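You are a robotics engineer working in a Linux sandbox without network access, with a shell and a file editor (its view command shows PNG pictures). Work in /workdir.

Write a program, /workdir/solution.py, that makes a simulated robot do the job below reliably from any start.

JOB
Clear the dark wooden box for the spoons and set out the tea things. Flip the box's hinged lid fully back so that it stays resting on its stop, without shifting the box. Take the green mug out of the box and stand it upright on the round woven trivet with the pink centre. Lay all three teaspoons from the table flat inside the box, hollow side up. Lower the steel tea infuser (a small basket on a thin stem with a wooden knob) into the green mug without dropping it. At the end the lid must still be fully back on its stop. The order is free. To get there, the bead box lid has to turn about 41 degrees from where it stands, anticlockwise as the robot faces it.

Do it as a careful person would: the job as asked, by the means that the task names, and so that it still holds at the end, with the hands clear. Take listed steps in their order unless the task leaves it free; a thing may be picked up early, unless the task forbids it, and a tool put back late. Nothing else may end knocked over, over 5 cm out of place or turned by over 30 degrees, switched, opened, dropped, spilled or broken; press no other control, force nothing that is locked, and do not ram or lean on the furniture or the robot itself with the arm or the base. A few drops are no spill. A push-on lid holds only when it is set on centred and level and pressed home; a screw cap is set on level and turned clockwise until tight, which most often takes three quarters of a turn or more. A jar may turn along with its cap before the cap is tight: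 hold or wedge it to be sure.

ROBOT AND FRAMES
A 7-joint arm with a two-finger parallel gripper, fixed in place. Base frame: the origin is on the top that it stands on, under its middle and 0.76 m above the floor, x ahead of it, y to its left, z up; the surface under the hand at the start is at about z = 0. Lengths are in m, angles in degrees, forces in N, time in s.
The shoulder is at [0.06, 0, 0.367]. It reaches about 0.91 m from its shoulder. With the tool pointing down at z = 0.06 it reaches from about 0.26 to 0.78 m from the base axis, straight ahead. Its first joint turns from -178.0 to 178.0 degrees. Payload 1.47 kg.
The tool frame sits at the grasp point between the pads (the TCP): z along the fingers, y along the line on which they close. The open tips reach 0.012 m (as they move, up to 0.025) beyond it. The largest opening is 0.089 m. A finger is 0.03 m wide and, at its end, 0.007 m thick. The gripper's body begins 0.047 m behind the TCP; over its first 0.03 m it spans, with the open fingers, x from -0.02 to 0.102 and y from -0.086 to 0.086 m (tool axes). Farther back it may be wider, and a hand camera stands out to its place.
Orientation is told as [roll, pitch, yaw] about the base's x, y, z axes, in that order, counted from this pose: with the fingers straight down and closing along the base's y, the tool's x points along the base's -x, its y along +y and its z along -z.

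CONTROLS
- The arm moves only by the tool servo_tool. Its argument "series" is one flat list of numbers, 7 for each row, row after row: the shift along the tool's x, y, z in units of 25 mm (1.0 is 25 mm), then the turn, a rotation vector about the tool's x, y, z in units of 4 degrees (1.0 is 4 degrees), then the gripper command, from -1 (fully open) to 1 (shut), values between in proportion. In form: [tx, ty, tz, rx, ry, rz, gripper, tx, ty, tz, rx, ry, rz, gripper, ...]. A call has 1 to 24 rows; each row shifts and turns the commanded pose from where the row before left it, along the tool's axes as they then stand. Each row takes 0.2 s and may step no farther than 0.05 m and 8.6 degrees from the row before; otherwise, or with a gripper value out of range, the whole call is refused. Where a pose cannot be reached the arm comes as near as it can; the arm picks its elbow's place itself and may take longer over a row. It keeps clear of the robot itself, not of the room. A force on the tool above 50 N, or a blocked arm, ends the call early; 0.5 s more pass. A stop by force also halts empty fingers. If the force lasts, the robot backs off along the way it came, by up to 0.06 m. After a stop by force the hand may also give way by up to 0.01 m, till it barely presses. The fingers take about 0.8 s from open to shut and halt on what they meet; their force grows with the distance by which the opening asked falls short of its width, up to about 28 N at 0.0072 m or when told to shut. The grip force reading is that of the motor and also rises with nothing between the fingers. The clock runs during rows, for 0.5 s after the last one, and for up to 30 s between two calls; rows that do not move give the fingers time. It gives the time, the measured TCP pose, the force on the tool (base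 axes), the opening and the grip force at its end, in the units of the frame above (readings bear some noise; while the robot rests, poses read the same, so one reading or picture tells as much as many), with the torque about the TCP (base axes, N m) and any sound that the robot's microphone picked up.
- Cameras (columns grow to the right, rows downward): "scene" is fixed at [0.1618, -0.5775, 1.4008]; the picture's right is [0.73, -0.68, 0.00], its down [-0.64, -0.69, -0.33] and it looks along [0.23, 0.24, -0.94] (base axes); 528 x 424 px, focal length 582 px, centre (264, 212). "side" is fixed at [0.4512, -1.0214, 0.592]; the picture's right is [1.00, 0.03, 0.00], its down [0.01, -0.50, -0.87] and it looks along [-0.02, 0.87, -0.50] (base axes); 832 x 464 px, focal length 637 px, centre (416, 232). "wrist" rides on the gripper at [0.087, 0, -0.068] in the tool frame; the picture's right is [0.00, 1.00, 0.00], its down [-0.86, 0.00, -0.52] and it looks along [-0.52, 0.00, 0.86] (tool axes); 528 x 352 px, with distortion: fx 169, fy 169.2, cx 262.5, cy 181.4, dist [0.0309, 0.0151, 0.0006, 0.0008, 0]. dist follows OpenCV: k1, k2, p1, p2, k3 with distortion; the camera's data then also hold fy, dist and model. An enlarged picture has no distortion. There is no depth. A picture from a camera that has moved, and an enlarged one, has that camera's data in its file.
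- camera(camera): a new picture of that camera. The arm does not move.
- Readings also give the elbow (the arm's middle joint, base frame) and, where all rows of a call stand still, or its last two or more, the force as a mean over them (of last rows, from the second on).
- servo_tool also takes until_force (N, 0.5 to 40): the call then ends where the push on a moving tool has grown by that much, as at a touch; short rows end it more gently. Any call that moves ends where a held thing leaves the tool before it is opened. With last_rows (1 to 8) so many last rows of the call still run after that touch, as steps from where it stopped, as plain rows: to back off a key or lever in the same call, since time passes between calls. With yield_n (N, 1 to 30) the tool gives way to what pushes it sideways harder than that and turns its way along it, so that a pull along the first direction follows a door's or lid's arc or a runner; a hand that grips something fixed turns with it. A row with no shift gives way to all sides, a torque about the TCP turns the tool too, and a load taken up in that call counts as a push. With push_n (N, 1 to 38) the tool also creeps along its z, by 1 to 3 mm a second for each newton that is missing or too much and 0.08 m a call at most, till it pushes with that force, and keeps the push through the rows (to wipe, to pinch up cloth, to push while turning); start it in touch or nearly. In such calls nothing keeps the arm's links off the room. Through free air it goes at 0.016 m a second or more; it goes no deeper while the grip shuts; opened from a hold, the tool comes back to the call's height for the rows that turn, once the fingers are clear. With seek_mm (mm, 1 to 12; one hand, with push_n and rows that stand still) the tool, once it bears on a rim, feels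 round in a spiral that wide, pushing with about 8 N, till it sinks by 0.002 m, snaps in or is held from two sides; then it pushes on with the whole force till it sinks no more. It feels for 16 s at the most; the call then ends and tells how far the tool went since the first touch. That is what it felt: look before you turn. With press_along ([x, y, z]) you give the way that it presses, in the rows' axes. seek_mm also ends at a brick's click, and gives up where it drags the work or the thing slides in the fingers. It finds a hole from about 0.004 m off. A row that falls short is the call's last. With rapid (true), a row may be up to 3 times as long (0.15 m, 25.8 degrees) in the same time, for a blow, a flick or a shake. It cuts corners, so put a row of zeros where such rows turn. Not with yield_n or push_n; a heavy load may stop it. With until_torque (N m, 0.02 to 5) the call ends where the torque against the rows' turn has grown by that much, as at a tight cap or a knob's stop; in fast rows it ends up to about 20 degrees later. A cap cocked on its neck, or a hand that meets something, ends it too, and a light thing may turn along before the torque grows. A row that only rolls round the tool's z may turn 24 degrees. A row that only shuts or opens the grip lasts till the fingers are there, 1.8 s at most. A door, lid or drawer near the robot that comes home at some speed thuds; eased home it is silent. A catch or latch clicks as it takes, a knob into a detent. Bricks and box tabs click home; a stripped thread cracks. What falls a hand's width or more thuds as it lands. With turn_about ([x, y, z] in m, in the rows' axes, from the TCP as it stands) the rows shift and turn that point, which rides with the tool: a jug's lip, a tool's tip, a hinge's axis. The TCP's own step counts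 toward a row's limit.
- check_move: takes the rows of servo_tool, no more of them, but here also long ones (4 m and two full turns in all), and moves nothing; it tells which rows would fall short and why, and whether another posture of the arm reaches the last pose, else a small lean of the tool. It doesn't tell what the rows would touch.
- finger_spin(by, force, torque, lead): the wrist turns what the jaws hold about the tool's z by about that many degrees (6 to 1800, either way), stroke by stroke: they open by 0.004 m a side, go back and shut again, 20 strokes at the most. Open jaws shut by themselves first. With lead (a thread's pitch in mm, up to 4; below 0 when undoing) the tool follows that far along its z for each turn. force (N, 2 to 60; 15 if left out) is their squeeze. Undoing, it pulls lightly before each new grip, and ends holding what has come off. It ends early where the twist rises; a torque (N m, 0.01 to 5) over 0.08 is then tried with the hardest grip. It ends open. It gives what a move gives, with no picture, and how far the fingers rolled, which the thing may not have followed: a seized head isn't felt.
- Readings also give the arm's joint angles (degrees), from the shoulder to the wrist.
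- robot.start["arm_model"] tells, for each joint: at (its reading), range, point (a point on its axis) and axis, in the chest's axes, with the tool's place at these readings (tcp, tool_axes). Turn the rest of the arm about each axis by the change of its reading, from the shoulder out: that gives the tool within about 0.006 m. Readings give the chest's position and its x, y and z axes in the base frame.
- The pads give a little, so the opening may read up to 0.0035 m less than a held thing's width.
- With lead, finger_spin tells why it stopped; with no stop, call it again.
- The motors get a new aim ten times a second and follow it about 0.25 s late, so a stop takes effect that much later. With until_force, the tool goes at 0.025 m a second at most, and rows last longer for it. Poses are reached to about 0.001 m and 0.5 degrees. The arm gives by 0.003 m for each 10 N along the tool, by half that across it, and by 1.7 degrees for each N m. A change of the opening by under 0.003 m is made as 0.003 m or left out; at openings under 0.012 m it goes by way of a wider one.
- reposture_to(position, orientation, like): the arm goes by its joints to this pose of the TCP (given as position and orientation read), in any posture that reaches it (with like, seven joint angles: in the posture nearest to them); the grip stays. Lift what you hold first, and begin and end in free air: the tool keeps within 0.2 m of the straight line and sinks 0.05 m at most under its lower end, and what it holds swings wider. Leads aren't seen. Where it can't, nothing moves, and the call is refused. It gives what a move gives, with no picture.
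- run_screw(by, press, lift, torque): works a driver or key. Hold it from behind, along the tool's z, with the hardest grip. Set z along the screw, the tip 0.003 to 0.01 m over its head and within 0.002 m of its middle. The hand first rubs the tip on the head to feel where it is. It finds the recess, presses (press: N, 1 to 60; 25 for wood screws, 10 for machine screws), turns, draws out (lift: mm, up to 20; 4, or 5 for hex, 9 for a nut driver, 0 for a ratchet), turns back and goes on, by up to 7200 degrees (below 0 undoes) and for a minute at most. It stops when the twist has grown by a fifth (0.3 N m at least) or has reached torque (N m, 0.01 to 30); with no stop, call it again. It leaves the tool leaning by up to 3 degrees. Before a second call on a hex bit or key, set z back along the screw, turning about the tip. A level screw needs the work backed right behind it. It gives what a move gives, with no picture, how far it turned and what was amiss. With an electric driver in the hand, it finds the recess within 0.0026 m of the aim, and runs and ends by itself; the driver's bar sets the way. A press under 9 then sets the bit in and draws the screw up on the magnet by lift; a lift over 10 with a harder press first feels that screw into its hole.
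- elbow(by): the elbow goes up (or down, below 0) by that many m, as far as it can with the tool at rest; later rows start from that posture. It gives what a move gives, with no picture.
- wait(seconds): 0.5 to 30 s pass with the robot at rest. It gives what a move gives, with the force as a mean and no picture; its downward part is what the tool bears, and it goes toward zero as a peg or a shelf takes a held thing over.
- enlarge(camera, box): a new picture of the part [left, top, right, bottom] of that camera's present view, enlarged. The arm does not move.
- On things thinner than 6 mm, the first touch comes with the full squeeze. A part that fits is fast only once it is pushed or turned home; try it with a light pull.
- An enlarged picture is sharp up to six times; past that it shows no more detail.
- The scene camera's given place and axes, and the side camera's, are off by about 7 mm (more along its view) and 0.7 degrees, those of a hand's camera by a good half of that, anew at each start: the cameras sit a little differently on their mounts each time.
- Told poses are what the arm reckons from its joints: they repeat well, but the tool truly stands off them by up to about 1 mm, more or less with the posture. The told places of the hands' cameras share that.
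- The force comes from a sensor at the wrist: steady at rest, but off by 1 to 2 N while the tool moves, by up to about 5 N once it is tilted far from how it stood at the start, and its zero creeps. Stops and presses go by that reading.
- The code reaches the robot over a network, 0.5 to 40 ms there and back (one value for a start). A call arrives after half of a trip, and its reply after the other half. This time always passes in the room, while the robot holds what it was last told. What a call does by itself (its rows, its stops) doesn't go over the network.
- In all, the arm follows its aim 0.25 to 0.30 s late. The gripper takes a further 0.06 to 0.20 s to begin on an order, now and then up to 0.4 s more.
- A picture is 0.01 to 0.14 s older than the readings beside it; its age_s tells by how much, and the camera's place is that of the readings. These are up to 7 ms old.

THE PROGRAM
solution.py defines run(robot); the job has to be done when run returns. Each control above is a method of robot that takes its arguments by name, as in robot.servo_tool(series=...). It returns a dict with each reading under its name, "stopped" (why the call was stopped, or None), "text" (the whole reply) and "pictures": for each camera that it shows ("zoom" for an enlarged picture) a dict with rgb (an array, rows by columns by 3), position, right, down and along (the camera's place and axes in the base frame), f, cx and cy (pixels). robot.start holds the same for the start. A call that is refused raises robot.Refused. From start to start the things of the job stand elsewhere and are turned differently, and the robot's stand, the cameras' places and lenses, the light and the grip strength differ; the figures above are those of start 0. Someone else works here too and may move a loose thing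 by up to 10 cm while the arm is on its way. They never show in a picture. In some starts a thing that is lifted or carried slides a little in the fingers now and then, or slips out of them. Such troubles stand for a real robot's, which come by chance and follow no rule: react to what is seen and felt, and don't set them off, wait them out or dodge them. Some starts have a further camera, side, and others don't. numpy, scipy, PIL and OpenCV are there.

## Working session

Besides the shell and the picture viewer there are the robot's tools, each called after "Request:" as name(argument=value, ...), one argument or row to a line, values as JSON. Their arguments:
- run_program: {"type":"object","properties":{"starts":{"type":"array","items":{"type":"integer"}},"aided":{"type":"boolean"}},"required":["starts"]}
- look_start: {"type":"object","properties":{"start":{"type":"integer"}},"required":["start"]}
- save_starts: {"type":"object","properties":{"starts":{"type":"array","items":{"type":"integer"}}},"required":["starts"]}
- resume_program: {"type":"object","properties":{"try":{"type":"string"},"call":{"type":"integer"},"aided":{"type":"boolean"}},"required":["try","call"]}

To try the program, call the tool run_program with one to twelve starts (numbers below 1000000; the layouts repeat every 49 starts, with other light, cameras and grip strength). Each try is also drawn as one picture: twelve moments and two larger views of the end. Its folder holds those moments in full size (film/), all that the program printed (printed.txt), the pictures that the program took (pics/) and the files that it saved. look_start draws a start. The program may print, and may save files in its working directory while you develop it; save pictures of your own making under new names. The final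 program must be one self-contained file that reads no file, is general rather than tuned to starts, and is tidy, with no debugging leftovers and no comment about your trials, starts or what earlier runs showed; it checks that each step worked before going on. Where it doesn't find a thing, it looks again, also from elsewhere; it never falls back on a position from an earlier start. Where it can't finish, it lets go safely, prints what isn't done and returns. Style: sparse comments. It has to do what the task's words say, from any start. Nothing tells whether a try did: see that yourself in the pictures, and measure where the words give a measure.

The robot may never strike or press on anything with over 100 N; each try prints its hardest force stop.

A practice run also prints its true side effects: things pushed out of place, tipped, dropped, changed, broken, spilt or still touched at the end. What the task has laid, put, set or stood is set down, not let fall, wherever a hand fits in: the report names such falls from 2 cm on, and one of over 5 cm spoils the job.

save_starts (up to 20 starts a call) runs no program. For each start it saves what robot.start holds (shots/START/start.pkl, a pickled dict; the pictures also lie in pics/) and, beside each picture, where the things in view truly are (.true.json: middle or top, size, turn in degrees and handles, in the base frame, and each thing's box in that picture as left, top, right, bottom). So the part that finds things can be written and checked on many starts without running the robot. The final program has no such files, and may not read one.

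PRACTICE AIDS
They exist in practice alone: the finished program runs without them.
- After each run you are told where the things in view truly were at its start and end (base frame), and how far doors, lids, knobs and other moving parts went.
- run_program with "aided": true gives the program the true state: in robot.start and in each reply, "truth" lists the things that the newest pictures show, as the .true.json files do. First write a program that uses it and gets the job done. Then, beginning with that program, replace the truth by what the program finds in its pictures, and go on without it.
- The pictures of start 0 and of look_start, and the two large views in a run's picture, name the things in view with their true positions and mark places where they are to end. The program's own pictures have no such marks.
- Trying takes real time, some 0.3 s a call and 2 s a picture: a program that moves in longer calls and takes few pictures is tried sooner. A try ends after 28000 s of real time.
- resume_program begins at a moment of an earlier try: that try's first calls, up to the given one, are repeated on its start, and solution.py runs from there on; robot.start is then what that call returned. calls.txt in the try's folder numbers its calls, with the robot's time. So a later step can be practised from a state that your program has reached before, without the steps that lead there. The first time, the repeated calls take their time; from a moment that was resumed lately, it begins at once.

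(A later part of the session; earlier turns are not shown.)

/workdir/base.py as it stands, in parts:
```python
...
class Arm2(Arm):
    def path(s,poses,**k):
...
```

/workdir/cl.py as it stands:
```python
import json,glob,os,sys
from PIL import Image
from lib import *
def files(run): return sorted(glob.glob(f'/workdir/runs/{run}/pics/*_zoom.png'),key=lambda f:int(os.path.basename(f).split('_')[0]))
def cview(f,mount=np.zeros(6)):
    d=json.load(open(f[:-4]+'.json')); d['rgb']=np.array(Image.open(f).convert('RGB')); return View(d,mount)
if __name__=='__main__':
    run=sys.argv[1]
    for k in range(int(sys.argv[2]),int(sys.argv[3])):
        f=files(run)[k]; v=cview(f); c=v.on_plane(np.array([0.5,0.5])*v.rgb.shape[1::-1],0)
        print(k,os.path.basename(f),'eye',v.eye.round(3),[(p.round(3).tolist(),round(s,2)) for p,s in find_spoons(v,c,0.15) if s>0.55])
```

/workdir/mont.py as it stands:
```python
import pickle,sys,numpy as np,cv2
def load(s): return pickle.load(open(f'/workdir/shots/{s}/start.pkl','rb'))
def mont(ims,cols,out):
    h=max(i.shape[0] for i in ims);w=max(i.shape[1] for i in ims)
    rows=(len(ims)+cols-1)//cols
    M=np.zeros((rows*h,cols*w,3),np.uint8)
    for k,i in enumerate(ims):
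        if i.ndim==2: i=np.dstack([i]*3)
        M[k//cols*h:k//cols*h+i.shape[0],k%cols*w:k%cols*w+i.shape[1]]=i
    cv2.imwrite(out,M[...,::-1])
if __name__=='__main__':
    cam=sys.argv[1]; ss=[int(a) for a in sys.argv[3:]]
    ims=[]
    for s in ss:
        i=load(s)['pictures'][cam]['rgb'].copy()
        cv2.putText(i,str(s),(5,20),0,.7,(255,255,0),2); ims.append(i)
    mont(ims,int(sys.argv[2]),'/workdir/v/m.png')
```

Request:
run_program(
  starts=[299,327,339,308,314,318,335,328,329,315,342,300],
)

```text
start 299: the program ran to its end; ended at 347 s after 229 calls; force stops 0; side effects: none; picture: runs/034_start299/film.png
truly, at the start (base frame, m): bead box lid middle [0.7, 0.105, 0.124], turned to 58.6 degrees (shut 0.0, open 100.0); mug middle [0.698, 0.075, 0.054], turned 0.0 degrees; round weaving middle [0.437, 0.336, 0.021], turned 0.0 degrees; teaspoon middle [0.374, 0.06, 0.007], turned -143.0 degrees; bead box top [0.7, 0.07, 0.006], turned 0.0 degrees; teaspoon middle [0.423, -0.089, 0.007], turned 21.0 degrees; teaspoon middle [0.572, 0.186, 0.007], turned 5.0 degrees; filled tea infuser middle [0.758, 0.295, 0.07], turned -101.0 degrees; tapestry needle middle [0.313, 0.215, 0.001], turned -90.0 degrees; thick speckled yarn middle [0.304, 0.26, 0.007]; slate yarn middle [0.309, 0.271, 0.003]; charcoal yarn middle [0.309, 0.277, 0.004]; long speckled yarn middle [0.311, 0.286, 0.006]; short speckled yarn middle [0.323, 0.284, 0.005]; blue-grey yarn middle [0.284, 0.286, 0.005]; tea bag tag middle [0.302, 0.418, 0.063], turned to 1.2 degrees (shut -35.0, open 35.0)
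truly, at the end (base frame, m): bead box lid middle [0.7, 0.159, 0.132], turned to 100.0 degrees (shut 0.0, open 100.0); mug middle [0.459, 0.343, 0.07], turned 1.0 degrees; round weaving middle [0.437, 0.337, 0.019], turned 0.0 degrees; teaspoon middle [0.679, 0.086, 0.013], turned 180.0 degrees; bead box top [0.7, 0.07, 0.006], turned 0.0 degrees; teaspoon middle [0.679, 0.062, 0.013], turned 0.0 degrees; teaspoon middle [0.723, 0.037, 0.013], turned 0.0 degrees; filled tea infuser middle [0.438, 0.343, 0.099], turned -142.0 degrees; bead box middle [0.7, 0.07, 0.028], turned 0.0 degrees; count key middle [0.81, 0.189, 0.02], slid to -0.0 (shut 0.0, open 0.003); row counter middle [0.81, 0.205, 0.01], turned 0.0 degrees; ten-centimetre embroidery hoop middle [0.545, 0.312, 0.005], turned 159.0 degrees; ten-centimetre embroidery hoop outer ring middle [0.546, 0.316, 0.005], turned 159.0 degrees; smallest embroidery hoop middle [0.648, 0.344, 0.014], turned 100.0 degrees; smallest embroidery hoop outer ring middle [0.652, 0.345, 0.014], turned 100.0 degrees; plain bamboo ring middle [0.646, 0.346, 0.005], turned 0.0 degrees
truly, parts that move: bead box lid turns from 0 (shut) to 100 (open) degrees: 58.6 at the start, 58.6 to 100 on the way, 100 at the end; tea bag tag turns from -35 (shut) to 35 (open) degrees: 1.2 at the start, 0.1 to 1.2 on the way, 0.1 at the end; count key slides from 0 (shut) to 3 (open) mm: -0 at the start, -0 to -0 on the way, -0 at the end; smallest embroidery hoop screw turns from 0 (shut) to 360 (open) degrees: 0 at the start, 0 to 0 on the way, 0 at the end; ten-centimetre embroidery hoop screw turns from 0 (shut) to 360 (open) degrees: 0 at the start, 0 to 0 on the way, 0 at the end; red clear key slides from 0 (shut) to 3 (open) mm: -0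 at the start, -0 to -0 on the way, -0 at the end
All done.

start 327: the program ran to its end; ended at 378 s after 251 calls; force stops 0; side effects: none; picture: runs/034_start327/film.png
truly, at the start (base frame, m): bead box lid middle [0.7, 0.105, 0.124], turned to 58.6 degrees (shut 0.0, open 100.0); mug middle [0.698, 0.075, 0.054], turned 0.0 degrees; round weaving middle [0.437, 0.336, 0.021], turned 0.0 degrees; teaspoon middle [0.403, 0.109, 0.007], turned -123.0 degrees; bead box top [0.7, 0.07, 0.006], turned 0.0 degrees; teaspoon middle [0.393, -0.072, 0.007], turned 134.0 degrees; teaspoon middle [0.59, 0.174, 0.007], turned 6.0 degrees; filled tea infuser middle [0.699, 0.209, 0.07], turned -91.0 degrees
truly, at the end (base frame, m): bead box lid middle [0.7, 0.159, 0.132], turned to 100.0 degrees (shut 0.0, open 100.0); mug middle [0.457, 0.341, 0.07], turned 0.0 degrees; round weaving middle [0.437, 0.337, 0.019], turned 0.0 degrees; teaspoon middle [0.68, 0.087, 0.013], turned 180.0 degrees; bead box top [0.7, 0.07, 0.006], turned 0.0 degrees; teaspoon middle [0.723, 0.062, 0.013], turned -180.0 degrees; teaspoon middle [0.724, 0.038, 0.013], turned 0.0 degrees; filled tea infuser middle [0.438, 0.342, 0.099], turned -67.0 degrees; bead box middle [0.7, 0.07, 0.028], turned 0.0 degrees; count key middle [0.81, 0.189, 0.02], slid to -0.0 (shut 0.0, open 0.003); row counter middle [0.81, 0.205, 0.01], turned 0.0 degrees; red clear key middle [0.825, 0.223, 0.02], slid to -0.0 (shut 0.0, open 0.003); ten-centimetre embroidery hoop middle [0.545, 0.312, 0.005], turned 159.0 degrees; ten-centimetre embroidery hoop outer ring middle [0.547, 0.316, 0.005], turned 159.0 degrees; smallest embroidery hoop middle [0.648, 0.344, 0.014], turned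 100.0 degrees; smallest embroidery hoop outer ring middle [0.652, 0.345, 0.014], turned 100.0 degrees
truly, parts that move: bead box lid turns from 0 (shut) to 100 (open) degrees: 58.6 at the start, 58.6 to 100 on the way, 100 at the end; tea bag tag turns from -35 (shut) to 35 (open) degrees: 1.2 at the start, -0.4 to 1.2 on the way, -0.4 at the end; count key slides from 0 (shut) to 3 (open) mm: -0 at the start, -0 to -0 on the way, -0 at the end; smallest embroidery hoop screw turns from 0 (shut) to 360 (open) degrees: 0 at the start, 0 to 0 on the way, 0 at the end; ten-centimetre embroidery hoop screw turns from 0 (shut) to 360 (open) degrees: 0 at the start, 0 to 0 on the way, 0 at the end; red clear key slides from 0 (shut) to 3 (open) mm: -0 at the start, -0 to -0 on the way, -0 at the end
All done.

start 339: the program ran to its end; ended at 290 s after 190 calls; force stops 0; side effects: none; picture: runs/034_start339/film.png
truly, at the start (base frame, m): bead box lid middle [0.7, 0.105, 0.124], turned to 58.6 degrees (shut 0.0, open 100.0); mug middle [0.698, 0.075, 0.054], turned 0.0 degrees; round weaving middle [0.437, 0.336, 0.021], turned 0.0 degrees; teaspoon middle [0.47, -0.078, 0.007], turned -21.0 degrees; bead box top [0.7, 0.07, 0.006], turned 0.0 degrees; teaspoon middle [0.231, 0.114, 0.007], turned -19.0 degrees; teaspoon middle [0.452, 0.175, 0.007], turned 29.0 degrees; filled tea infuser middle [0.692, 0.25, 0.07], turned 69.0 degrees; tea bag tag middle [0.302, 0.418, 0.063], turned to 1.2 degrees (shut -35.0, open 35.0); cream mug middle [0.332, 0.444, 0.061], turned 0.0 degrees; coral yarn ball middle [0.558, 0.422, 0.056], turned 0.0 degrees; amber jar candle middle [0.471, 0.484, 0.044], turned -11.0 degrees; fringed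 mug rug middle [0.354, 0.431, 0.005], turned 41.0 degrees; long speckled yarn middle [0.311, 0.286, 0.006]; short speckled yarn middle [0.323, 0.284, 0.005]; charcoal yarn middle [0.309, 0.277, 0.004]
truly, at the end (base frame, m): bead box lid middle [0.7, 0.159, 0.132], turned to 100.0 degrees (shut 0.0, open 100.0); mug middle [0.456, 0.343, 0.07], turned 1.0 degrees; round weaving middle [0.437, 0.336, 0.019], turned 0.0 degrees; teaspoon middle [0.722, 0.037, 0.013], turned 0.0 degrees; bead box top [0.7, 0.07, 0.006], turned 0.0 degrees; teaspoon middle [0.679, 0.063, 0.013], turned 0.0 degrees; teaspoon middle [0.723, 0.087, 0.013], turned 0.0 degrees; filled tea infuser middle [0.436, 0.344, 0.099], turned 90.0 degrees; bead box middle [0.7, 0.07, 0.028], turned 0.0 degrees; count key middle [0.81, 0.189, 0.02], slid to -0.0 (shut 0.0, open 0.003); row counter middle [0.81, 0.205, 0.01], turned 0.0 degrees; red clear key middle [0.825, 0.223, 0.02], slid to -0.0 (shut 0.0, open 0.003); ten-centimetre embroidery hoop middle [0.545, 0.312, 0.005], turned 159.0 degrees; ten-centimetre embroidery hoop outer ring middle [0.546, 0.316, 0.005], turned 159.0 degrees; smallest embroidery hoop middle [0.648, 0.344, 0.014], turned 100.0 degrees; smallest embroidery hoop outer ring middle [0.652, 0.345, 0.014], turned 100.0 degrees
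truly, parts that move: bead box lid turns from 0 (shut) to 100 (open) degrees: 58.6 at the start, 58.6 to 100 on the way, 100 at the end; tea bag tag turns from -35 (shut) to 35 (open) degrees: 1.2 at the start, -1.5 to 1.2 on the way, -0.2 at the end; count key slides from 0 (shut) to 3 (open) mm: -0 at the start, -0 to -0 on the way, -0 at the end; smallest embroidery hoop screw turns from 0 (shut) to 360 (open) degrees: 0 at the start, 0 to 0 on the way, 0 at the end; ten-centimetre embroidery hoop screw turns from 0 (shut) to 360 (open) degrees: 0 at the start, 0 to 0 on the way, 0 at the end; red clear key slides from 0 (shut) to 3 (open) mm: -0 at the start, -0 to -0 on the way, -0 at the end
All done.

start 308: the program ran to its end; ended at 335 s after 230 calls; force stops 0; side effects: none; picture: runs/034_start308/film.png
truly, at the start (base frame, m): bead box lid middle [0.569, -0.421, 0.124], turned to 58.6 degrees (shut 0.0, open 100.0); mug middle [0.547, -0.44, 0.054], turned -45.0 degrees; round weaving middle [0.547, -0.071, 0.021], turned -45.0 degrees; teaspoon middle [0.449, -0.546, 0.007], turned 127.0 degrees; bead box top [0.545, -0.445, 0.006], turned -45.0 degrees; teaspoon middle [0.193, -0.131, 0.007], turned -21.0 degrees; teaspoon middle [0.284, -0.194, 0.007], turned 53.0 degrees; filled tea infuser middle [0.826, -0.244, 0.07], turned -94.0 degrees; tea bag tag middle [0.509, 0.082, 0.063], turned to 1.2 degrees (shut -35.0, open 35.0); cream mug middle [0.548, 0.079, 0.061], turned -45.0 degrees; long speckled yarn middle [0.422, -0.018, 0.006]; short speckled yarn middle [0.429, -0.027, 0.005]; charcoal yarn middle [0.414, -0.022, 0.004]; blue-grey yarn middle [0.403, 0.001, 0.005]; thick speckled yarn middle [0.399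, -0.031, 0.007]; slate yarn middle [0.411, -0.027, 0.003]
truly, at the end (base frame, m): bead box lid middle [0.608, -0.382, 0.132], turned to 100.0 degrees (shut 0.0, open 100.0); mug middle [0.568, -0.079, 0.07], turned -44.0 degrees; round weaving middle [0.547, -0.071, 0.019], turned -45.0 degrees; teaspoon middle [0.505, -0.454, 0.013], turned 134.0 degrees; bead box top [0.545, -0.445, 0.006], turned -45.0 degrees; teaspoon middle [0.555, -0.468, 0.013], turned -45.0 degrees; teaspoon middle [0.54, -0.417, 0.013], turned 135.0 degrees; filled tea infuser middle [0.554, -0.065, 0.1], turned -144.0 degrees; bead box middle [0.545, -0.445, 0.028], turned -45.0 degrees; count key middle [0.707, -0.439, 0.02], slid to -0.0 (shut 0.0, open 0.003); row counter middle [0.718, -0.428, 0.01], turned -45.0 degrees; ten-centimetre embroidery hoop middle [0.606, -0.165, 0.005], turned 114.0 degrees; ten-centimetre embroidery hoop outer ring middle [0.61, -0.163, 0.005], turned 114.0 degrees; smallest embroidery hoop middle [0.702, -0.214, 0.014], turned 55.0 degrees; smallest embroidery hoop outer ring middle [0.705, -0.217, 0.014], turned 55.0 degrees; plain bamboo ring middle [0.702, -0.211, 0.005], turned -45.0 degrees
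truly, parts that move: bead box lid turns from 0 (shut) to 100 (open) degrees: 58.6 at the start, 58.6 to 100 on the way, 100 at the end; tea bag tag turns from -35 (shut) to 35 (open) degrees: 1.2 at the start, -0.2 to 1.2 on the way, -0.2 at the end; warmer power key slides from 0 (shut) to 2 (open) mm: -0 at the start, -0 to -0 on the way, -0 at the end; count key slides from 0 (shut) to 3 (open) mm: -0 at the start, -0 to -0 on the way, -0 at the end; ten-centimetre embroidery hoop screw turns from 0 (shut) to 360 (open) degrees: 0 at the start, 0 to 0 on the way, 0 at the end; smallest embroidery hoop screw turns from 0 (shut) to 360 (open) degrees: 0 at the start, 0 to 0 on the way, 0 at the end; pattern book cover turns from 0 (shut) to 175 (open) degrees: -0 at the start, -0 to -0 on the way, -0 at the end; small spray bottle trigger turns from 0 (shut) to 20 (open) degrees: -0 at the start, -0 to -0 on the way, -0 at the end
All done.

start 314: the program ran to its end; ended at 324 s after 218 calls; force stops 0; side effects: none; picture: runs/034_start314/film.png
truly, at the start (base frame, m): bead box lid middle [0.498, -0.35, 0.124], turned to 58.6 degrees (shut 0.0, open 100.0); mug middle [0.476, -0.37, 0.054], turned -45.0 degrees; round weaving middle [0.476, -0.001, 0.021], turned -45.0 degrees; teaspoon middle [0.12, -0.206, 0.007], turned 116.0 degrees; bead box top [0.474, -0.374, 0.006], turned -45.0 degrees; teaspoon middle [0.262, -0.38, 0.007], turned -171.0 degrees; teaspoon middle [0.369, -0.15, 0.007], turned -52.0 degrees; filled tea infuser middle [0.752, -0.314, 0.07], turned 63.0 degrees; ten-centimetre embroidery hoop middle [0.535, -0.094, 0.005], turned 114.0 degrees; ten-centimetre embroidery hoop outer ring middle [0.539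, -0.092, 0.005], turned 114.0 degrees; coral yarn ball middle [0.623, -0.025, 0.056], turned -45.0 degrees; short speckled yarn middle [0.358, 0.044, 0.005]; bead box middle [0.474, -0.374, 0.028], turned -45.0 degrees; thick speckled yarn middle [0.328, 0.039, 0.007]; smallest embroidery hoop middle [0.631, -0.144, 0.014], turned 55.0 degrees; smallest embroidery hoop outer ring middle [0.635, -0.146, 0.014], turned 55.0 degrees
truly, at the end (base frame, m): bead box lid middle [0.537, -0.311, 0.132], turned to 100.0 degrees (shut 0.0, open 100.0); mug middle [0.497, -0.006, 0.07], turned -44.0 degrees; round weaving middle [0.477, 0.0, 0.019], turned -45.0 degrees; teaspoon middle [0.435, -0.383, 0.013], turned 134.0 degrees; bead box top [0.474, -0.374, 0.006], turned -45.0 degrees; teaspoon middle [0.486, -0.399, 0.013], turned 134.0 degrees; teaspoon middle [0.502, -0.378, 0.013], turned -45.0 degrees; filled tea infuser middle [0.483, 0.009, 0.099], turned 28.0 degrees; bead box middle [0.474, -0.374, 0.028], turned -45.0 degrees; count key middle [0.636, -0.368, 0.02], slid to -0.0 (shut 0.0, open 0.003); row counter middle [0.647, -0.357, 0.01], turned -45.0 degrees; red clear key middle [0.67, -0.354, 0.02], slid to -0.0 (shut 0.0, open 0.003); ten-centimetre embroidery hoop middle [0.535, -0.094, 0.005], turned 114.0 degrees; ten-centimetre embroidery hoop outer ring middle [0.539, -0.092, 0.005], turned 114.0 degrees; smallest embroidery hoop middle [0.631, -0.144, 0.014], turned 55.0 degrees; smallest embroidery hoop outer ring middle [0.635, -0.146, 0.014], turned 55.0 degrees
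truly, parts that move: bead box lid turns from 0 (shut) to 100 (open) degrees: 58.6 at the start, 58.6 to 100 on the way, 100 at the end; tea bag tag turns from -35 (shut) to 35 (open) degrees: 1.2 at the start, 0.2 to 1.3 on the way, 0.2 at the end; count key slides from 0 (shut) to 3 (open) mm: -0 at the start, -0 to -0 on the way, -0 at the end; red clear key slides from 0 (shut) to 3 (open) mm: -0 at the start, -0 to -0 on the way, -0 at the end; smallest embroidery hoop screw turns from 0 (shut) to 360 (open) degrees: 0 at the start, 0 to 0 on the way, 0 at the end; ten-centimetre embroidery hoop screw turns from 0 (shut) to 360 (open) degrees: 0 at the start, 0 to 0 on the way, 0 at the end; pattern book cover turns from 0 (shut) to 175 (open) degrees: -0 at the start, -0 to -0 on the way, -0 at the end; small spray bottle trigger turns from 0 (shut) to 20 (open) degrees: -0 at the start, -0 to -0 on the way, -0 at the end
lay spoon 1 in the box: the spoon does not lie between the fingers
All done.

start 318: the program ran to its end; ended at 289 s after 194 calls; force stops 0; side effects: none; picture: runs/034_start318/film.png
truly, at the start (base frame, m): bead box lid middle [0.498, -0.35, 0.124], turned to 58.6 degrees (shut 0.0, open 100.0); mug middle [0.476, -0.37, 0.054], turned -45.0 degrees; round weaving middle [0.476, -0.001, 0.021], turned -45.0 degrees; teaspoon middle [0.337, -0.479, 0.007], turned 124.0 degrees; teaspoon middle [0.082, -0.222, 0.007], turned 110.0 degrees; teaspoon middle [0.255, -0.066, 0.007], turned 177.0 degrees; filled tea infuser middle [0.8, -0.128, 0.07], turned -77.0 degrees; bead box middle [0.474, -0.375, 0.028], turned -45.0 degrees
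truly, at the end (base frame, m): bead box lid middle [0.537, -0.312, 0.132], turned to 100.0 degrees (shut 0.0, open 100.0); mug middle [0.492, -0.013, 0.068], turned -45.0 degrees; round weaving middle [0.474, -0.008, 0.016], turned -47.0 degrees; teaspoon middle [0.473, -0.348, 0.013], turned 135.0 degrees; bead box top [0.474, -0.375, 0.006], turned -45.0 degrees; teaspoon middle [0.437, -0.383, 0.013], turned 135.0 degrees; teaspoon middle [0.487, -0.397, 0.013], turned 134.0 degrees; filled tea infuser middle [0.477, 0.006, 0.096], turned -127.0 degrees; bead box middle [0.474, -0.375, 0.028], turned -45.0 degrees; count key middle [0.636, -0.368, 0.02], slid to -0.0 (shut 0.0, open 0.003); row counter middle [0.647, -0.357, 0.01], turned -45.0 degrees; ten-centimetre embroidery hoop middle [0.533, -0.099, 0.005], turned 116.0 degrees; ten-centimetre embroidery hoop outer ring middle [0.537, -0.097, 0.005], turned 116.0 degrees; smallest embroidery hoop middle [0.631, -0.144, 0.014], turned 55.0 degrees; smallest embroidery hoop outer ring middle [0.635, -0.146, 0.014], turned 55.0 degrees; plain bamboo ring middle [0.631, -0.141, 0.005], turned -45.0 degrees
truly, parts that move: bead box lid turns from 0 (shut) to 100 (open) degrees: 58.6 at the start, 58.6 to 100 on the way, 100 at the end; tea bag tag turns from -35 (shut) to 35 (open) degrees: 1.2 at the start, 0.2 to 1.2 on the way, 0.2 at the end; ten-centimetre embroidery hoop screw turns from 0 (shut) to 360 (open) degrees: 0 at the start, 0 to 0 on the way, 0 at the end; count key slides from 0 (shut) to 3 (open) mm: -0 at the start, -0 to -0 on the way, -0 at the end; red clear key slides from 0 (shut) to 3 (open) mm: -0 at the start, -0 to -0 on the way, -0 at the end; smallest embroidery hoop screw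 turns from 0 (shut) to 360 (open) degrees: 0 at the start, 0 to 0 on the way, 0 at the end; pattern book cover turns from 0 (shut) to 175 (open) degrees: -0 at the start, -0 to -0 on the way, -0 at the end; small spray bottle trigger turns from 0 (shut) to 20 (open) degrees: -0 at the start, -0 to -0 on the way, -0 at the end
All done.

start 335: the program ran to its end; ended at 415 s after 273 calls; force stops 0; side effects: none; picture: runs/034_start335/film.png
truly, at the start (base frame, m): bead box lid middle [0.7, 0.105, 0.124], turned to 58.6 degrees (shut 0.0, open 100.0); mug middle [0.698, 0.075, 0.054], turned 0.0 degrees; round weaving middle [0.437, 0.336, 0.021], turned 0.0 degrees; teaspoon middle [0.52, -0.074, 0.007], turned 22.0 degrees; bead box top [0.7, 0.07, 0.006], turned 0.0 degrees; teaspoon middle [0.227, 0.002, 0.007], turned -133.0 degrees; teaspoon middle [0.563, 0.185, 0.007], turned -3.0 degrees; filled tea infuser middle [0.748, 0.302, 0.07], turned -137.0 degrees; bead box middle [0.7, 0.07, 0.028], turned 0.0 degrees; thick speckled yarn middle [0.304, 0.26, 0.007]; slate yarn middle [0.309, 0.271, 0.003]; short speckled yarn middle [0.323, 0.284, 0.005]; charcoal yarn middle [0.309, 0.277, 0.004]; ten-centimetre embroidery hoop middle [0.545, 0.312, 0.005], turned 159.0 degrees; ten-centimetre embroidery hoop outer ring middle [0.546, 0.316, 0.005], turned 159.0 degrees; long speckled yarn middle [0.311, 0.286, 0.006]
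truly, at the end (base frame, m): bead box lid middle [0.686, 0.159, 0.132], turned to 100.0 degrees (shut 0.0, open 100.0); mug middle [0.458, 0.343, 0.07], turned 0.0 degrees; round weaving middle [0.437, 0.336, 0.019], turned 0.0 degrees; teaspoon middle [0.707, 0.087, 0.013], turned -1.0 degrees; bead box top [0.684, 0.07, 0.006], turned -1.0 degrees; teaspoon middle [0.706, 0.062, 0.013], turned 179.0 degrees; teaspoon middle [0.666, 0.036, 0.013], turned 179.0 degrees; filled tea infuser middle [0.44, 0.342, 0.099], turned -179.0 degrees; bead box middle [0.684, 0.07, 0.028], turned -1.0 degrees; count key middle [0.81, 0.189, 0.02], slid to -0.0 (shut 0.0, open 0.003); row counter middle [0.81, 0.205, 0.01], turned 0.0 degrees; ten-centimetre embroidery hoop middle [0.545, 0.312, 0.005], turned 159.0 degrees; ten-centimetre embroidery hoop outer ring middle [0.546, 0.316, 0.005], turned 159.0 degrees; smallest embroidery hoop middle [0.648, 0.344, 0.014], turned 100.0 degrees; smallest embroidery hoop outer ring middle [0.652, 0.345, 0.014], turned 100.0 degrees; plain bamboo ring middle [0.646, 0.346, 0.005], turned 0.0 degrees
truly, parts that move: bead box lid turns from 0 (shut) to 100 (open) degrees: 58.6 at the start, 58.6 to 100 on the way, 100 at the end; tea bag tag turns from -35 (shut) to 35 (open) degrees: 1.2 at the start, -0.7 to 1.2 on the way, 0.2 at the end; count key slides from 0 (shut) to 3 (open) mm: -0 at the start, -0 to -0 on the way, -0 at the end; smallest embroidery hoop screw turns from 0 (shut) to 360 (open) degrees: 0 at the start, 0 to 0 on the way, 0 at the end; ten-centimetre embroidery hoop screw turns from 0 (shut) to 360 (open) degrees: 0 at the start, 0 to 0 on the way, 0 at the end; red clear key slides from 0 (shut) to 3 (open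) mm: -0 at the start, -0 to -0 on the way, -0 at the end
lay spoon 3 in the box: the load did not come to rest where it should
All done.

start 328: the program ran to its end; ended at 438 s after 294 calls; force stops 0; side effects: none; picture: runs/034_start328/film.png
truly, at the start (base frame, m): bead box lid middle [0.7, 0.105, 0.124], turned to 58.6 degrees (shut 0.0, open 100.0); mug middle [0.698, 0.075, 0.054], turned 0.0 degrees; round weaving middle [0.437, 0.336, 0.021], turned 0.0 degrees; teaspoon middle [0.266, -0.057, 0.007], turned -161.0 degrees; bead box top [0.7, 0.07, 0.006], turned 0.0 degrees; teaspoon middle [0.212, 0.067, 0.007], turned -84.0 degrees; teaspoon middle [0.455, 0.139, 0.007], turned 114.0 degrees; filled tea infuser middle [0.68, 0.217, 0.07], turned -26.0 degrees
truly, at the end (base frame, m): bead box lid middle [0.7, 0.159, 0.132], turned to 100.0 degrees (shut 0.0, open 100.0); mug middle [0.457, 0.343, 0.07], turned 1.0 degrees; round weaving middle [0.437, 0.336, 0.019], turned 0.0 degrees; teaspoon middle [0.723, 0.062, 0.013], turned 180.0 degrees; bead box top [0.7, 0.07, 0.006], turned 0.0 degrees; teaspoon middle [0.68, 0.036, 0.013], turned 180.0 degrees; teaspoon middle [0.677, 0.087, 0.013], turned -180.0 degrees; filled tea infuser middle [0.438, 0.343, 0.099], turned -3.0 degrees; bead box middle [0.7, 0.07, 0.028], turned 0.0 degrees; count key middle [0.81, 0.189, 0.02], slid to -0.0 (shut 0.0, open 0.003); row counter middle [0.81, 0.205, 0.01], turned 0.0 degrees; ten-centimetre embroidery hoop middle [0.545, 0.312, 0.005], turned 159.0 degrees; ten-centimetre embroidery hoop outer ring middle [0.546, 0.316, 0.005], turned 159.0 degrees; smallest embroidery hoop middle [0.648, 0.344, 0.014], turned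 100.0 degrees; smallest embroidery hoop outer ring middle [0.652, 0.345, 0.014], turned 100.0 degrees; plain bamboo ring middle [0.646, 0.346, 0.005], turned 0.0 degrees
truly, parts that move: bead box lid turns from 0 (shut) to 100 (open) degrees: 58.6 at the start, 58.6 to 100 on the way, 100 at the end; tea bag tag turns from -35 (shut) to 35 (open) degrees: 1.2 at the start, -0.6 to 1.2 on the way, -0 at the end; count key slides from 0 (shut) to 3 (open) mm: -0 at the start, -0 to -0 on the way, -0 at the end; smallest embroidery hoop screw turns from 0 (shut) to 360 (open) degrees: 0 at the start, 0 to 0 on the way, 0 at the end; ten-centimetre embroidery hoop screw turns from 0 (shut) to 360 (open) degrees: 0 at the start, 0 to 0 on the way, 0 at the end; red clear key slides from 0 (shut) to 3 (open) mm: -0 at the start, -0 to -0 on the way, -0 at the end
All done.

start 329: the program ran to its end; ended at 338 s after 233 calls; force stops 0; side effects: none; picture: runs/034_start329/film.png
truly, at the start (base frame, m): bead box lid middle [0.7, 0.105, 0.124], turned to 58.6 degrees (shut 0.0, open 100.0); mug middle [0.698, 0.075, 0.054], turned 0.0 degrees; round weaving middle [0.437, 0.336, 0.021], turned 0.0 degrees; teaspoon middle [0.368, 0.051, 0.007], turned -172.0 degrees; bead box top [0.7, 0.07, 0.006], turned 0.0 degrees; teaspoon middle [0.193, 0.098, 0.007], turned -59.0 degrees; teaspoon middle [0.448, 0.206, 0.007], turned 179.0 degrees; filled tea infuser middle [0.774, 0.44, 0.07], turned 120.0 degrees
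truly, at the end (base frame, m): bead box lid middle [0.7, 0.159, 0.132], turned to 100.0 degrees (shut 0.0, open 100.0); mug middle [0.455, 0.343, 0.07], turned 1.0 degrees; round weaving middle [0.437, 0.336, 0.019], turned 0.0 degrees; teaspoon middle [0.678, 0.036, 0.013], turned 179.0 degrees; bead box top [0.7, 0.07, 0.006], turned 0.0 degrees; teaspoon middle [0.723, 0.087, 0.013], turned -1.0 degrees; teaspoon middle [0.722, 0.061, 0.013], turned 179.0 degrees; filled tea infuser middle [0.435, 0.344, 0.099], turned 71.0 degrees; bead box middle [0.7, 0.07, 0.028], turned 0.0 degrees; count key middle [0.81, 0.189, 0.02], slid to -0.0 (shut 0.0, open 0.003); row counter middle [0.81, 0.205, 0.01], turned 0.0 degrees; red clear key middle [0.825, 0.223, 0.02], slid to -0.0 (shut 0.0, open 0.003); ten-centimetre embroidery hoop middle [0.545, 0.312, 0.005], turned 159.0 degrees; ten-centimetre embroidery hoop outer ring middle [0.546, 0.316, 0.005], turned 159.0 degrees; smallest embroidery hoop middle [0.648, 0.344, 0.014], turned 100.0 degrees; smallest embroidery hoop outer ring middle [0.652, 0.345, 0.014], turned 100.0 degrees
truly, parts that move: bead box lid turns from 0 (shut) to 100 (open) degrees: 58.6 at the start, 58.6 to 100 on the way, 100 at the end; tea bag tag turns from -35 (shut) to 35 (open) degrees: 1.2 at the start, 0 to 1.2 on the way, 0 at the end; count key slides from 0 (shut) to 3 (open) mm: -0 at the start, -0 to -0 on the way, -0 at the end; smallest embroidery hoop screw turns from 0 (shut) to 360 (open) degrees: 0 at the start, 0 to 0 on the way, 0 at the end; ten-centimetre embroidery hoop screw turns from 0 (shut) to 360 (open) degrees: 0 at the start, 0 to 0 on the way, 0 at the end; red clear key slides from 0 (shut) to 3 (open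) mm: -0 at the start, -0 to -0 on the way, -0 at the end
All done.

start 315: the program ran to its end; ended at 342 s after 232 calls; force stops 0; side effects: none; picture: runs/034_start315/film.png
truly, at the start (base frame, m): bead box lid middle [0.65, 0.105, 0.124], turned to 58.6 degrees (shut 0.0, open 100.0); mug middle [0.648, 0.075, 0.054], turned 0.0 degrees; round weaving middle [0.387, 0.336, 0.021], turned 0.0 degrees; teaspoon middle [0.333, 0.07, 0.007], turned 26.0 degrees; teaspoon middle [0.294, -0.07, 0.007], turned 118.0 degrees; teaspoon middle [0.599, 0.173, 0.007], turned -176.0 degrees; filled tea infuser middle [0.807, 0.317, 0.07], turned -139.0 degrees
truly, at the end (base frame, m): bead box lid middle [0.65, 0.159, 0.132], turned to 100.0 degrees (shut 0.0, open 100.0); mug middle [0.406, 0.345, 0.07], turned 0.0 degrees; round weaving middle [0.387, 0.337, 0.019], turned -1.0 degrees; teaspoon middle [0.675, 0.061, 0.013], turned -1.0 degrees; bead box top [0.65, 0.07, 0.006], turned 0.0 degrees; teaspoon middle [0.629, 0.087, 0.013], turned 180.0 degrees; teaspoon middle [0.632, 0.041, 0.013], turned 180.0 degrees; filled tea infuser middle [0.388, 0.347, 0.099], turned -176.0 degrees; bead box middle [0.65, 0.07, 0.028], turned 0.0 degrees; count key middle [0.76, 0.189, 0.02], slid to -0.0 (shut 0.0, open 0.003); row counter middle [0.76, 0.205, 0.01], turned 0.0 degrees; ten-centimetre embroidery hoop middle [0.495, 0.312, 0.005], turned 159.0 degrees; ten-centimetre embroidery hoop outer ring middle [0.496, 0.316, 0.005], turned 159.0 degrees; smallest embroidery hoop middle [0.598, 0.344, 0.014], turned 100.0 degrees; smallest embroidery hoop outer ring middle [0.602, 0.345, 0.014], turned 100.0 degrees; plain bamboo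 ring middle [0.596, 0.346, 0.005], turned 0.0 degrees
truly, parts that move: bead box lid turns from 0 (shut) to 100 (open) degrees: 58.6 at the start, 58.6 to 100 on the way, 100 at the end; tea bag tag turns from -35 (shut) to 35 (open) degrees: 1.2 at the start, -0.1 to 1.2 on the way, -0 at the end; count key slides from 0 (shut) to 3 (open) mm: -0 at the start, -0 to -0 on the way, -0 at the end; red clear key slides from 0 (shut) to 3 (open) mm: -0 at the start, -0 to -0 on the way, -0 at the end; smallest embroidery hoop screw turns from 0 (shut) to 360 (open) degrees: 0 at the start, 0 to 0 on the way, 0 at the end; ten-centimetre embroidery hoop screw turns from 0 (shut) to 360 (open) degrees: 0 at the start, 0 to 0 on the way, 0 at the end
All done.

start 342: the program ran to its end; ended at 338 s after 229 calls; force stops 0; side effects: none; picture: runs/034_start342/film.png
truly, at the start (base frame, m): bead box lid middle [0.7, 0.105, 0.124], turned to 58.6 degrees (shut 0.0, open 100.0); mug middle [0.698, 0.075, 0.054], turned 0.0 degrees; round weaving middle [0.437, 0.336, 0.021], turned 0.0 degrees; teaspoon middle [0.474, -0.075, 0.007], turned -179.0 degrees; teaspoon middle [0.248, -0.048, 0.007], turned 34.0 degrees; teaspoon middle [0.624, 0.198, 0.007], turned 178.0 degrees; filled tea infuser middle [0.747, 0.451, 0.07], turned 6.0 degrees
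truly, at the end (base frame, m): bead box lid middle [0.7, 0.159, 0.132], turned to 100.0 degrees (shut 0.0, open 100.0); mug middle [0.456, 0.342, 0.07], turned -1.0 degrees; round weaving middle [0.437, 0.336, 0.019], turned 0.0 degrees; teaspoon middle [0.678, 0.088, 0.013], turned 180.0 degrees; bead box top [0.7, 0.07, 0.006], turned 0.0 degrees; teaspoon middle [0.723, 0.063, 0.013], turned 0.0 degrees; teaspoon middle [0.678, 0.037, 0.013], turned -180.0 degrees; filled tea infuser middle [0.436, 0.341, 0.099], turned -45.0 degrees; bead box middle [0.7, 0.07, 0.028], turned 0.0 degrees; count key middle [0.81, 0.189, 0.02], slid to -0.0 (shut 0.0, open 0.003); row counter middle [0.81, 0.205, 0.01], turned 0.0 degrees; ten-centimetre embroidery hoop middle [0.545, 0.312, 0.005], turned 159.0 degrees; ten-centimetre embroidery hoop outer ring middle [0.546, 0.316, 0.005], turned 159.0 degrees; smallest embroidery hoop middle [0.648, 0.344, 0.014], turned 100.0 degrees; smallest embroidery hoop outer ring middle [0.652, 0.345, 0.014], turned 100.0 degrees; plain bamboo ring middle [0.646, 0.346, 0.005], turned 0.0 degrees
truly, parts that move: bead box lid turns from 0 (shut) to 100 (open) degrees: 58.6 at the start, 58.6 to 100 on the way, 100 at the end; tea bag tag turns from -35 (shut) to 35 (open) degrees: 1.2 at the start, 1.2 to 1.5 on the way, 1.4 at the end; count key slides from 0 (shut) to 3 (open) mm: -0 at the start, -0 to -0 on the way, -0 at the end; smallest embroidery hoop screw turns from 0 (shut) to 360 (open) degrees: 0 at the start, 0 to 0 on the way, 0 at the end; ten-centimetre embroidery hoop screw turns from 0 (shut) to 360 (open) degrees: 0 at the start, 0 to 0 on the way, 0 at the end; red clear key slides from 0 (shut) to 3 (open) mm: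 -0 at the start, -0 to -0 on the way, -0 at the end
All done.

start 300: the program ran to its end; ended at 354 s after 240 calls; force stops 0; side effects: none; picture: runs/034_start300/film.png
truly, at the start (base frame, m): bead box lid middle [0.7, 0.105, 0.124], turned to 58.6 degrees (shut 0.0, open 100.0); mug middle [0.698, 0.075, 0.054], turned 0.0 degrees; round weaving middle [0.437, 0.336, 0.021], turned 0.0 degrees; teaspoon middle [0.487, -0.1, 0.007], turned -169.0 degrees; bead box top [0.7, 0.07, 0.006], turned 0.0 degrees; teaspoon middle [0.292, -0.082, 0.007], turned 114.0 degrees; teaspoon middle [0.447, 0.102, 0.007], turned -179.0 degrees; filled tea infuser middle [0.723, 0.217, 0.07], turned 28.0 degrees
truly, at the end (base frame, m): bead box lid middle [0.7, 0.159, 0.132], turned to 100.0 degrees (shut 0.0, open 100.0); mug middle [0.456, 0.342, 0.07], turned 0.0 degrees; round weaving middle [0.438, 0.337, 0.019], turned -1.0 degrees; teaspoon middle [0.679, 0.036, 0.013], turned 179.0 degrees; bead box top [0.7, 0.07, 0.006], turned 0.0 degrees; teaspoon middle [0.722, 0.06, 0.013], turned 180.0 degrees; teaspoon middle [0.679, 0.087, 0.013], turned 179.0 degrees; filled tea infuser middle [0.436, 0.343, 0.099], turned 52.0 degrees; bead box middle [0.7, 0.07, 0.028], turned 0.0 degrees; count key middle [0.81, 0.189, 0.02], slid to -0.0 (shut 0.0, open 0.003); row counter middle [0.81, 0.205, 0.01], turned 0.0 degrees; red clear key middle [0.825, 0.223, 0.02], slid to -0.0 (shut 0.0, open 0.003); ten-centimetre embroidery hoop middle [0.545, 0.312, 0.005], turned 159.0 degrees; ten-centimetre embroidery hoop outer ring middle [0.547, 0.316, 0.005], turned 159.0 degrees; smallest embroidery hoop middle [0.648, 0.344, 0.014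], turned 100.0 degrees; smallest embroidery hoop outer ring middle [0.652, 0.345, 0.014], turned 100.0 degrees
truly, parts that move: bead box lid turns from 0 (shut) to 100 (open) degrees: 58.6 at the start, 58.6 to 100 on the way, 100 at the end; tea bag tag turns from -35 (shut) to 35 (open) degrees: 1.2 at the start, 0.2 to 1.2 on the way, 0.2 at the end; count key slides from 0 (shut) to 3 (open) mm: -0 at the start, -0 to -0 on the way, -0 at the end; smallest embroidery hoop screw turns from 0 (shut) to 360 (open) degrees: 0 at the start, 0 to 0 on the way, 0 at the end; ten-centimetre embroidery hoop screw turns from 0 (shut) to 360 (open) degrees: 0 at the start, 0 to 0 on the way, 0 at the end; red clear key slides from 0 (shut) to 3 (open) mm: -0 at the start, -0 to -0 on the way, -0 at the end
lay spoon 1 in the box: the spoon does not lie between the fingers
All done.
```

```bash
cd /workdir && ls runs/034_start335 runs/034_start335/film; sed -n 165,240p runs/034_start335/calls.txt | cut -c1-260
```

```text
runs/034_start335:
calls.txt
film
film.png
pics
printed.txt
solution.py

runs/034_start335/film:
00_0s.png
01_23s.png
02_41s.png
03_74s.png
04_100s.png
05_120s.png
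06_155s.png
07_183s.png
08_231s.png
09_292s.png
10_344s.png
11_415s.png
165 254.9 s servo_tool
166 257.7 s servo_tool
167 257.7 s check_move
168 259.9 s servo_tool
169 261.7 s servo_tool
170 263.0 s reposture_to
171 263.7 s servo_tool
172 263.8 s enlarge
173 266.7 s reposture_to
174 267.5 s servo_tool
175 267.5 s enlarge
176 267.9 s check_move
177 269.8 s servo_tool
178 273.4 s servo_tool
179 273.4 s enlarge
180 277.0 s servo_tool
181 278.4 s servo_tool
182 278.4 s enlarge
183 279.8 s servo_tool
184 281.1 s servo_tool
185 282.5 s servo_tool
186 284.4 s servo_tool
187 284.9 s check_move
188 290.8 s servo_tool
189 292.1 s servo_tool
190 292.2 s enlarge
191 293.2 s servo_tool
192 296.1 s servo_tool
193 297.3 s servo_tool
194 301.7 s servo_tool
195 304.6 s servo_tool
196 305.7 s servo_tool
197 307.3 s servo_tool
198 307.3 s check_move
199 309.5 s servo_tool
200 311.3 s servo_tool
201 312.2 s reposture_to
202 312.9 s servo_tool
203 312.9 s enlarge
204 313.4 s check_move
205 315.0 s servo_tool
206 317.6 s servo_tool
207 318.5 s servo_tool
208 321.1 s servo_tool
209 322.5 s servo_tool
210 322.5 s check_move
211 325.1 s servo_tool
212 326.9 s servo_tool
213 327.8 s reposture_to
214 328.6 s servo_tool
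215 328.6 s enlarge
216 329.0 s check_move
217 330.8 s servo_tool
218 333.0 s servo_tool
219 333.1 s enlarge
220 336.7 s servo_tool
221 338.0 s servo_tool
222 338.1 s enlarge
223 339.4 s servo_tool
224 340.7 s servo_tool
225 342.1 s servo_tool
226 344.0 s servo_tool
227 344.5 s check_move
228 348.9 s servo_tool
229 348.9 s enlarge
230 350.5 s servo_tool
231 350.5 s enlarge
232 351.4 s servo_tool
233 354.8 s servo_tool
234 357.6 s servo_tool
235 359.0 s servo_tool
236 361.8 s servo_tool
237 361.8 s check_move
238 364.0 s servo_tool
239 365.8 s servo_tool
240 367.0 s reposture_to
```

View /workdir/runs/034_start335/film.png

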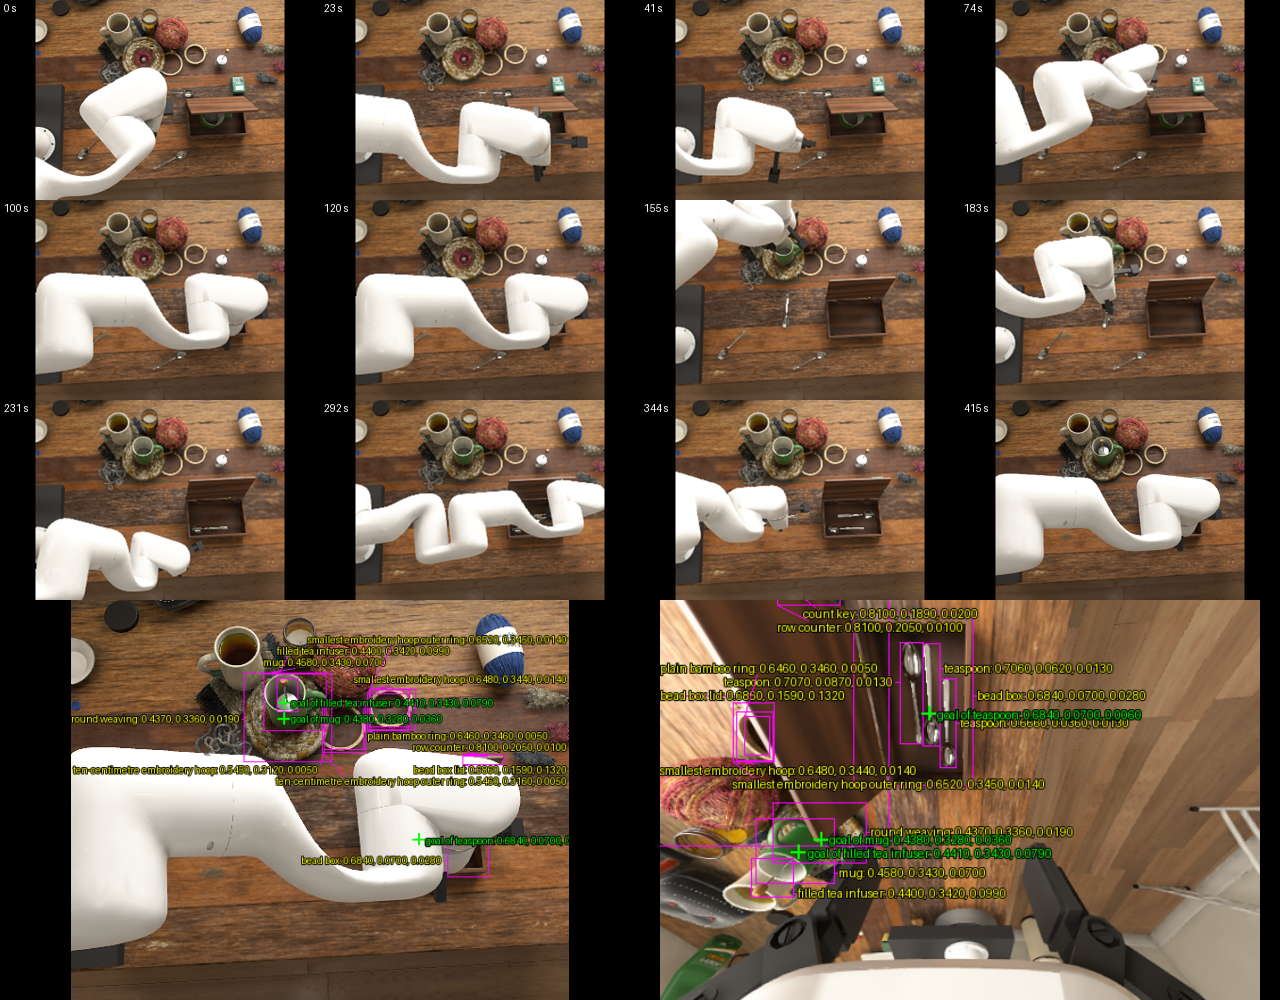

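```bash
cd /workdir && ls runs/034_start335/pics | grep zoom.png | tr '\n' ' '; python - <<'E'
from cl import *
from mont import mont
fs=files('034_start335'); ims=[]
for k,f in enumerate(fs):
    if k>=27 and k<=44:
        v=cview(f); print(k,os.path.basename(f),v.eye.round(3)); i=v.rgb.astype(np.uint8).copy(); cv2.putText(i,f'{k}',(5,16),0,.5,(255,255,0),1); ims.append(i)
mont(ims[4:16],4,'/workdir/v/m.png')
E
```

```text
003_zoom.png 007_zoom.png 010_zoom.png 014_zoom.png 017_zoom.png 021_zoom.png 024_zoom.png 028_zoom.png 032_zoom.png 035_zoom.png 039_zoom.png 043_zoom.png 047_zoom.png 053_zoom.png 057_zoom.png 078_zoom.png 082_zoom.png 086_zoom.png 097_zoom.png 100_zoom.png 104_zoom.png 106_zoom.png 115_zoom.png 125_zoom.png 129_zoom.png 142_zoom.png 147_zoom.png 151_zoom.png 160_zoom.png 172_zoom.png 175_zoom.png 180_zoom.png 183_zoom.png 191_zoom.png 203_zoom.png 206_zoom.png 210_zoom.png 214_zoom.png 223_zoom.png 237_zoom.png 250_zoom.png 254_zoom.png 257_zoom.png 265_zoom.png 267_zoom.png 279_zoom.png 282_zoom.png 285_zoom.png 289_zoom.png 297_zoom.png 309_zoom.png 312_zoom.png 27 151_zoom.png [0.449 0.206 0.094]
28 160_zoom.png [0.764 0.046 0.183]
29 172_zoom.png [0.737 0.02  0.368]
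30 175_zoom.png [ 0.606 -0.088  0.367]
31 180_zoom.png [ 0.598 -0.04   0.175]
32 183_zoom.png [ 0.6   -0.039  0.095]
33 191_zoom.png [0.807 0.078 0.181]
34 203_zoom.png [0.737 0.021 0.367]
35 206_zoom.png [0.417 0.002 0.368]
36 210_zoom.png [0.304 0.082 0.16 ]
37 214_zoom.png [0.294 0.073 0.081]
38 223_zoom.png [0.835 0.062 0.165]
39 237_zoom.png [0.496 0.092 0.368]
40 250_zoom.png [0.499 0.092 0.368]
41 254_zoom.png [0.501 0.087 0.175]
42 257_zoom.png [0.502 0.086 0.094]
43 265_zoom.png [0.809 0.062 0.181]
44 267_zoom.png [0.792 0.06  0.182]
```

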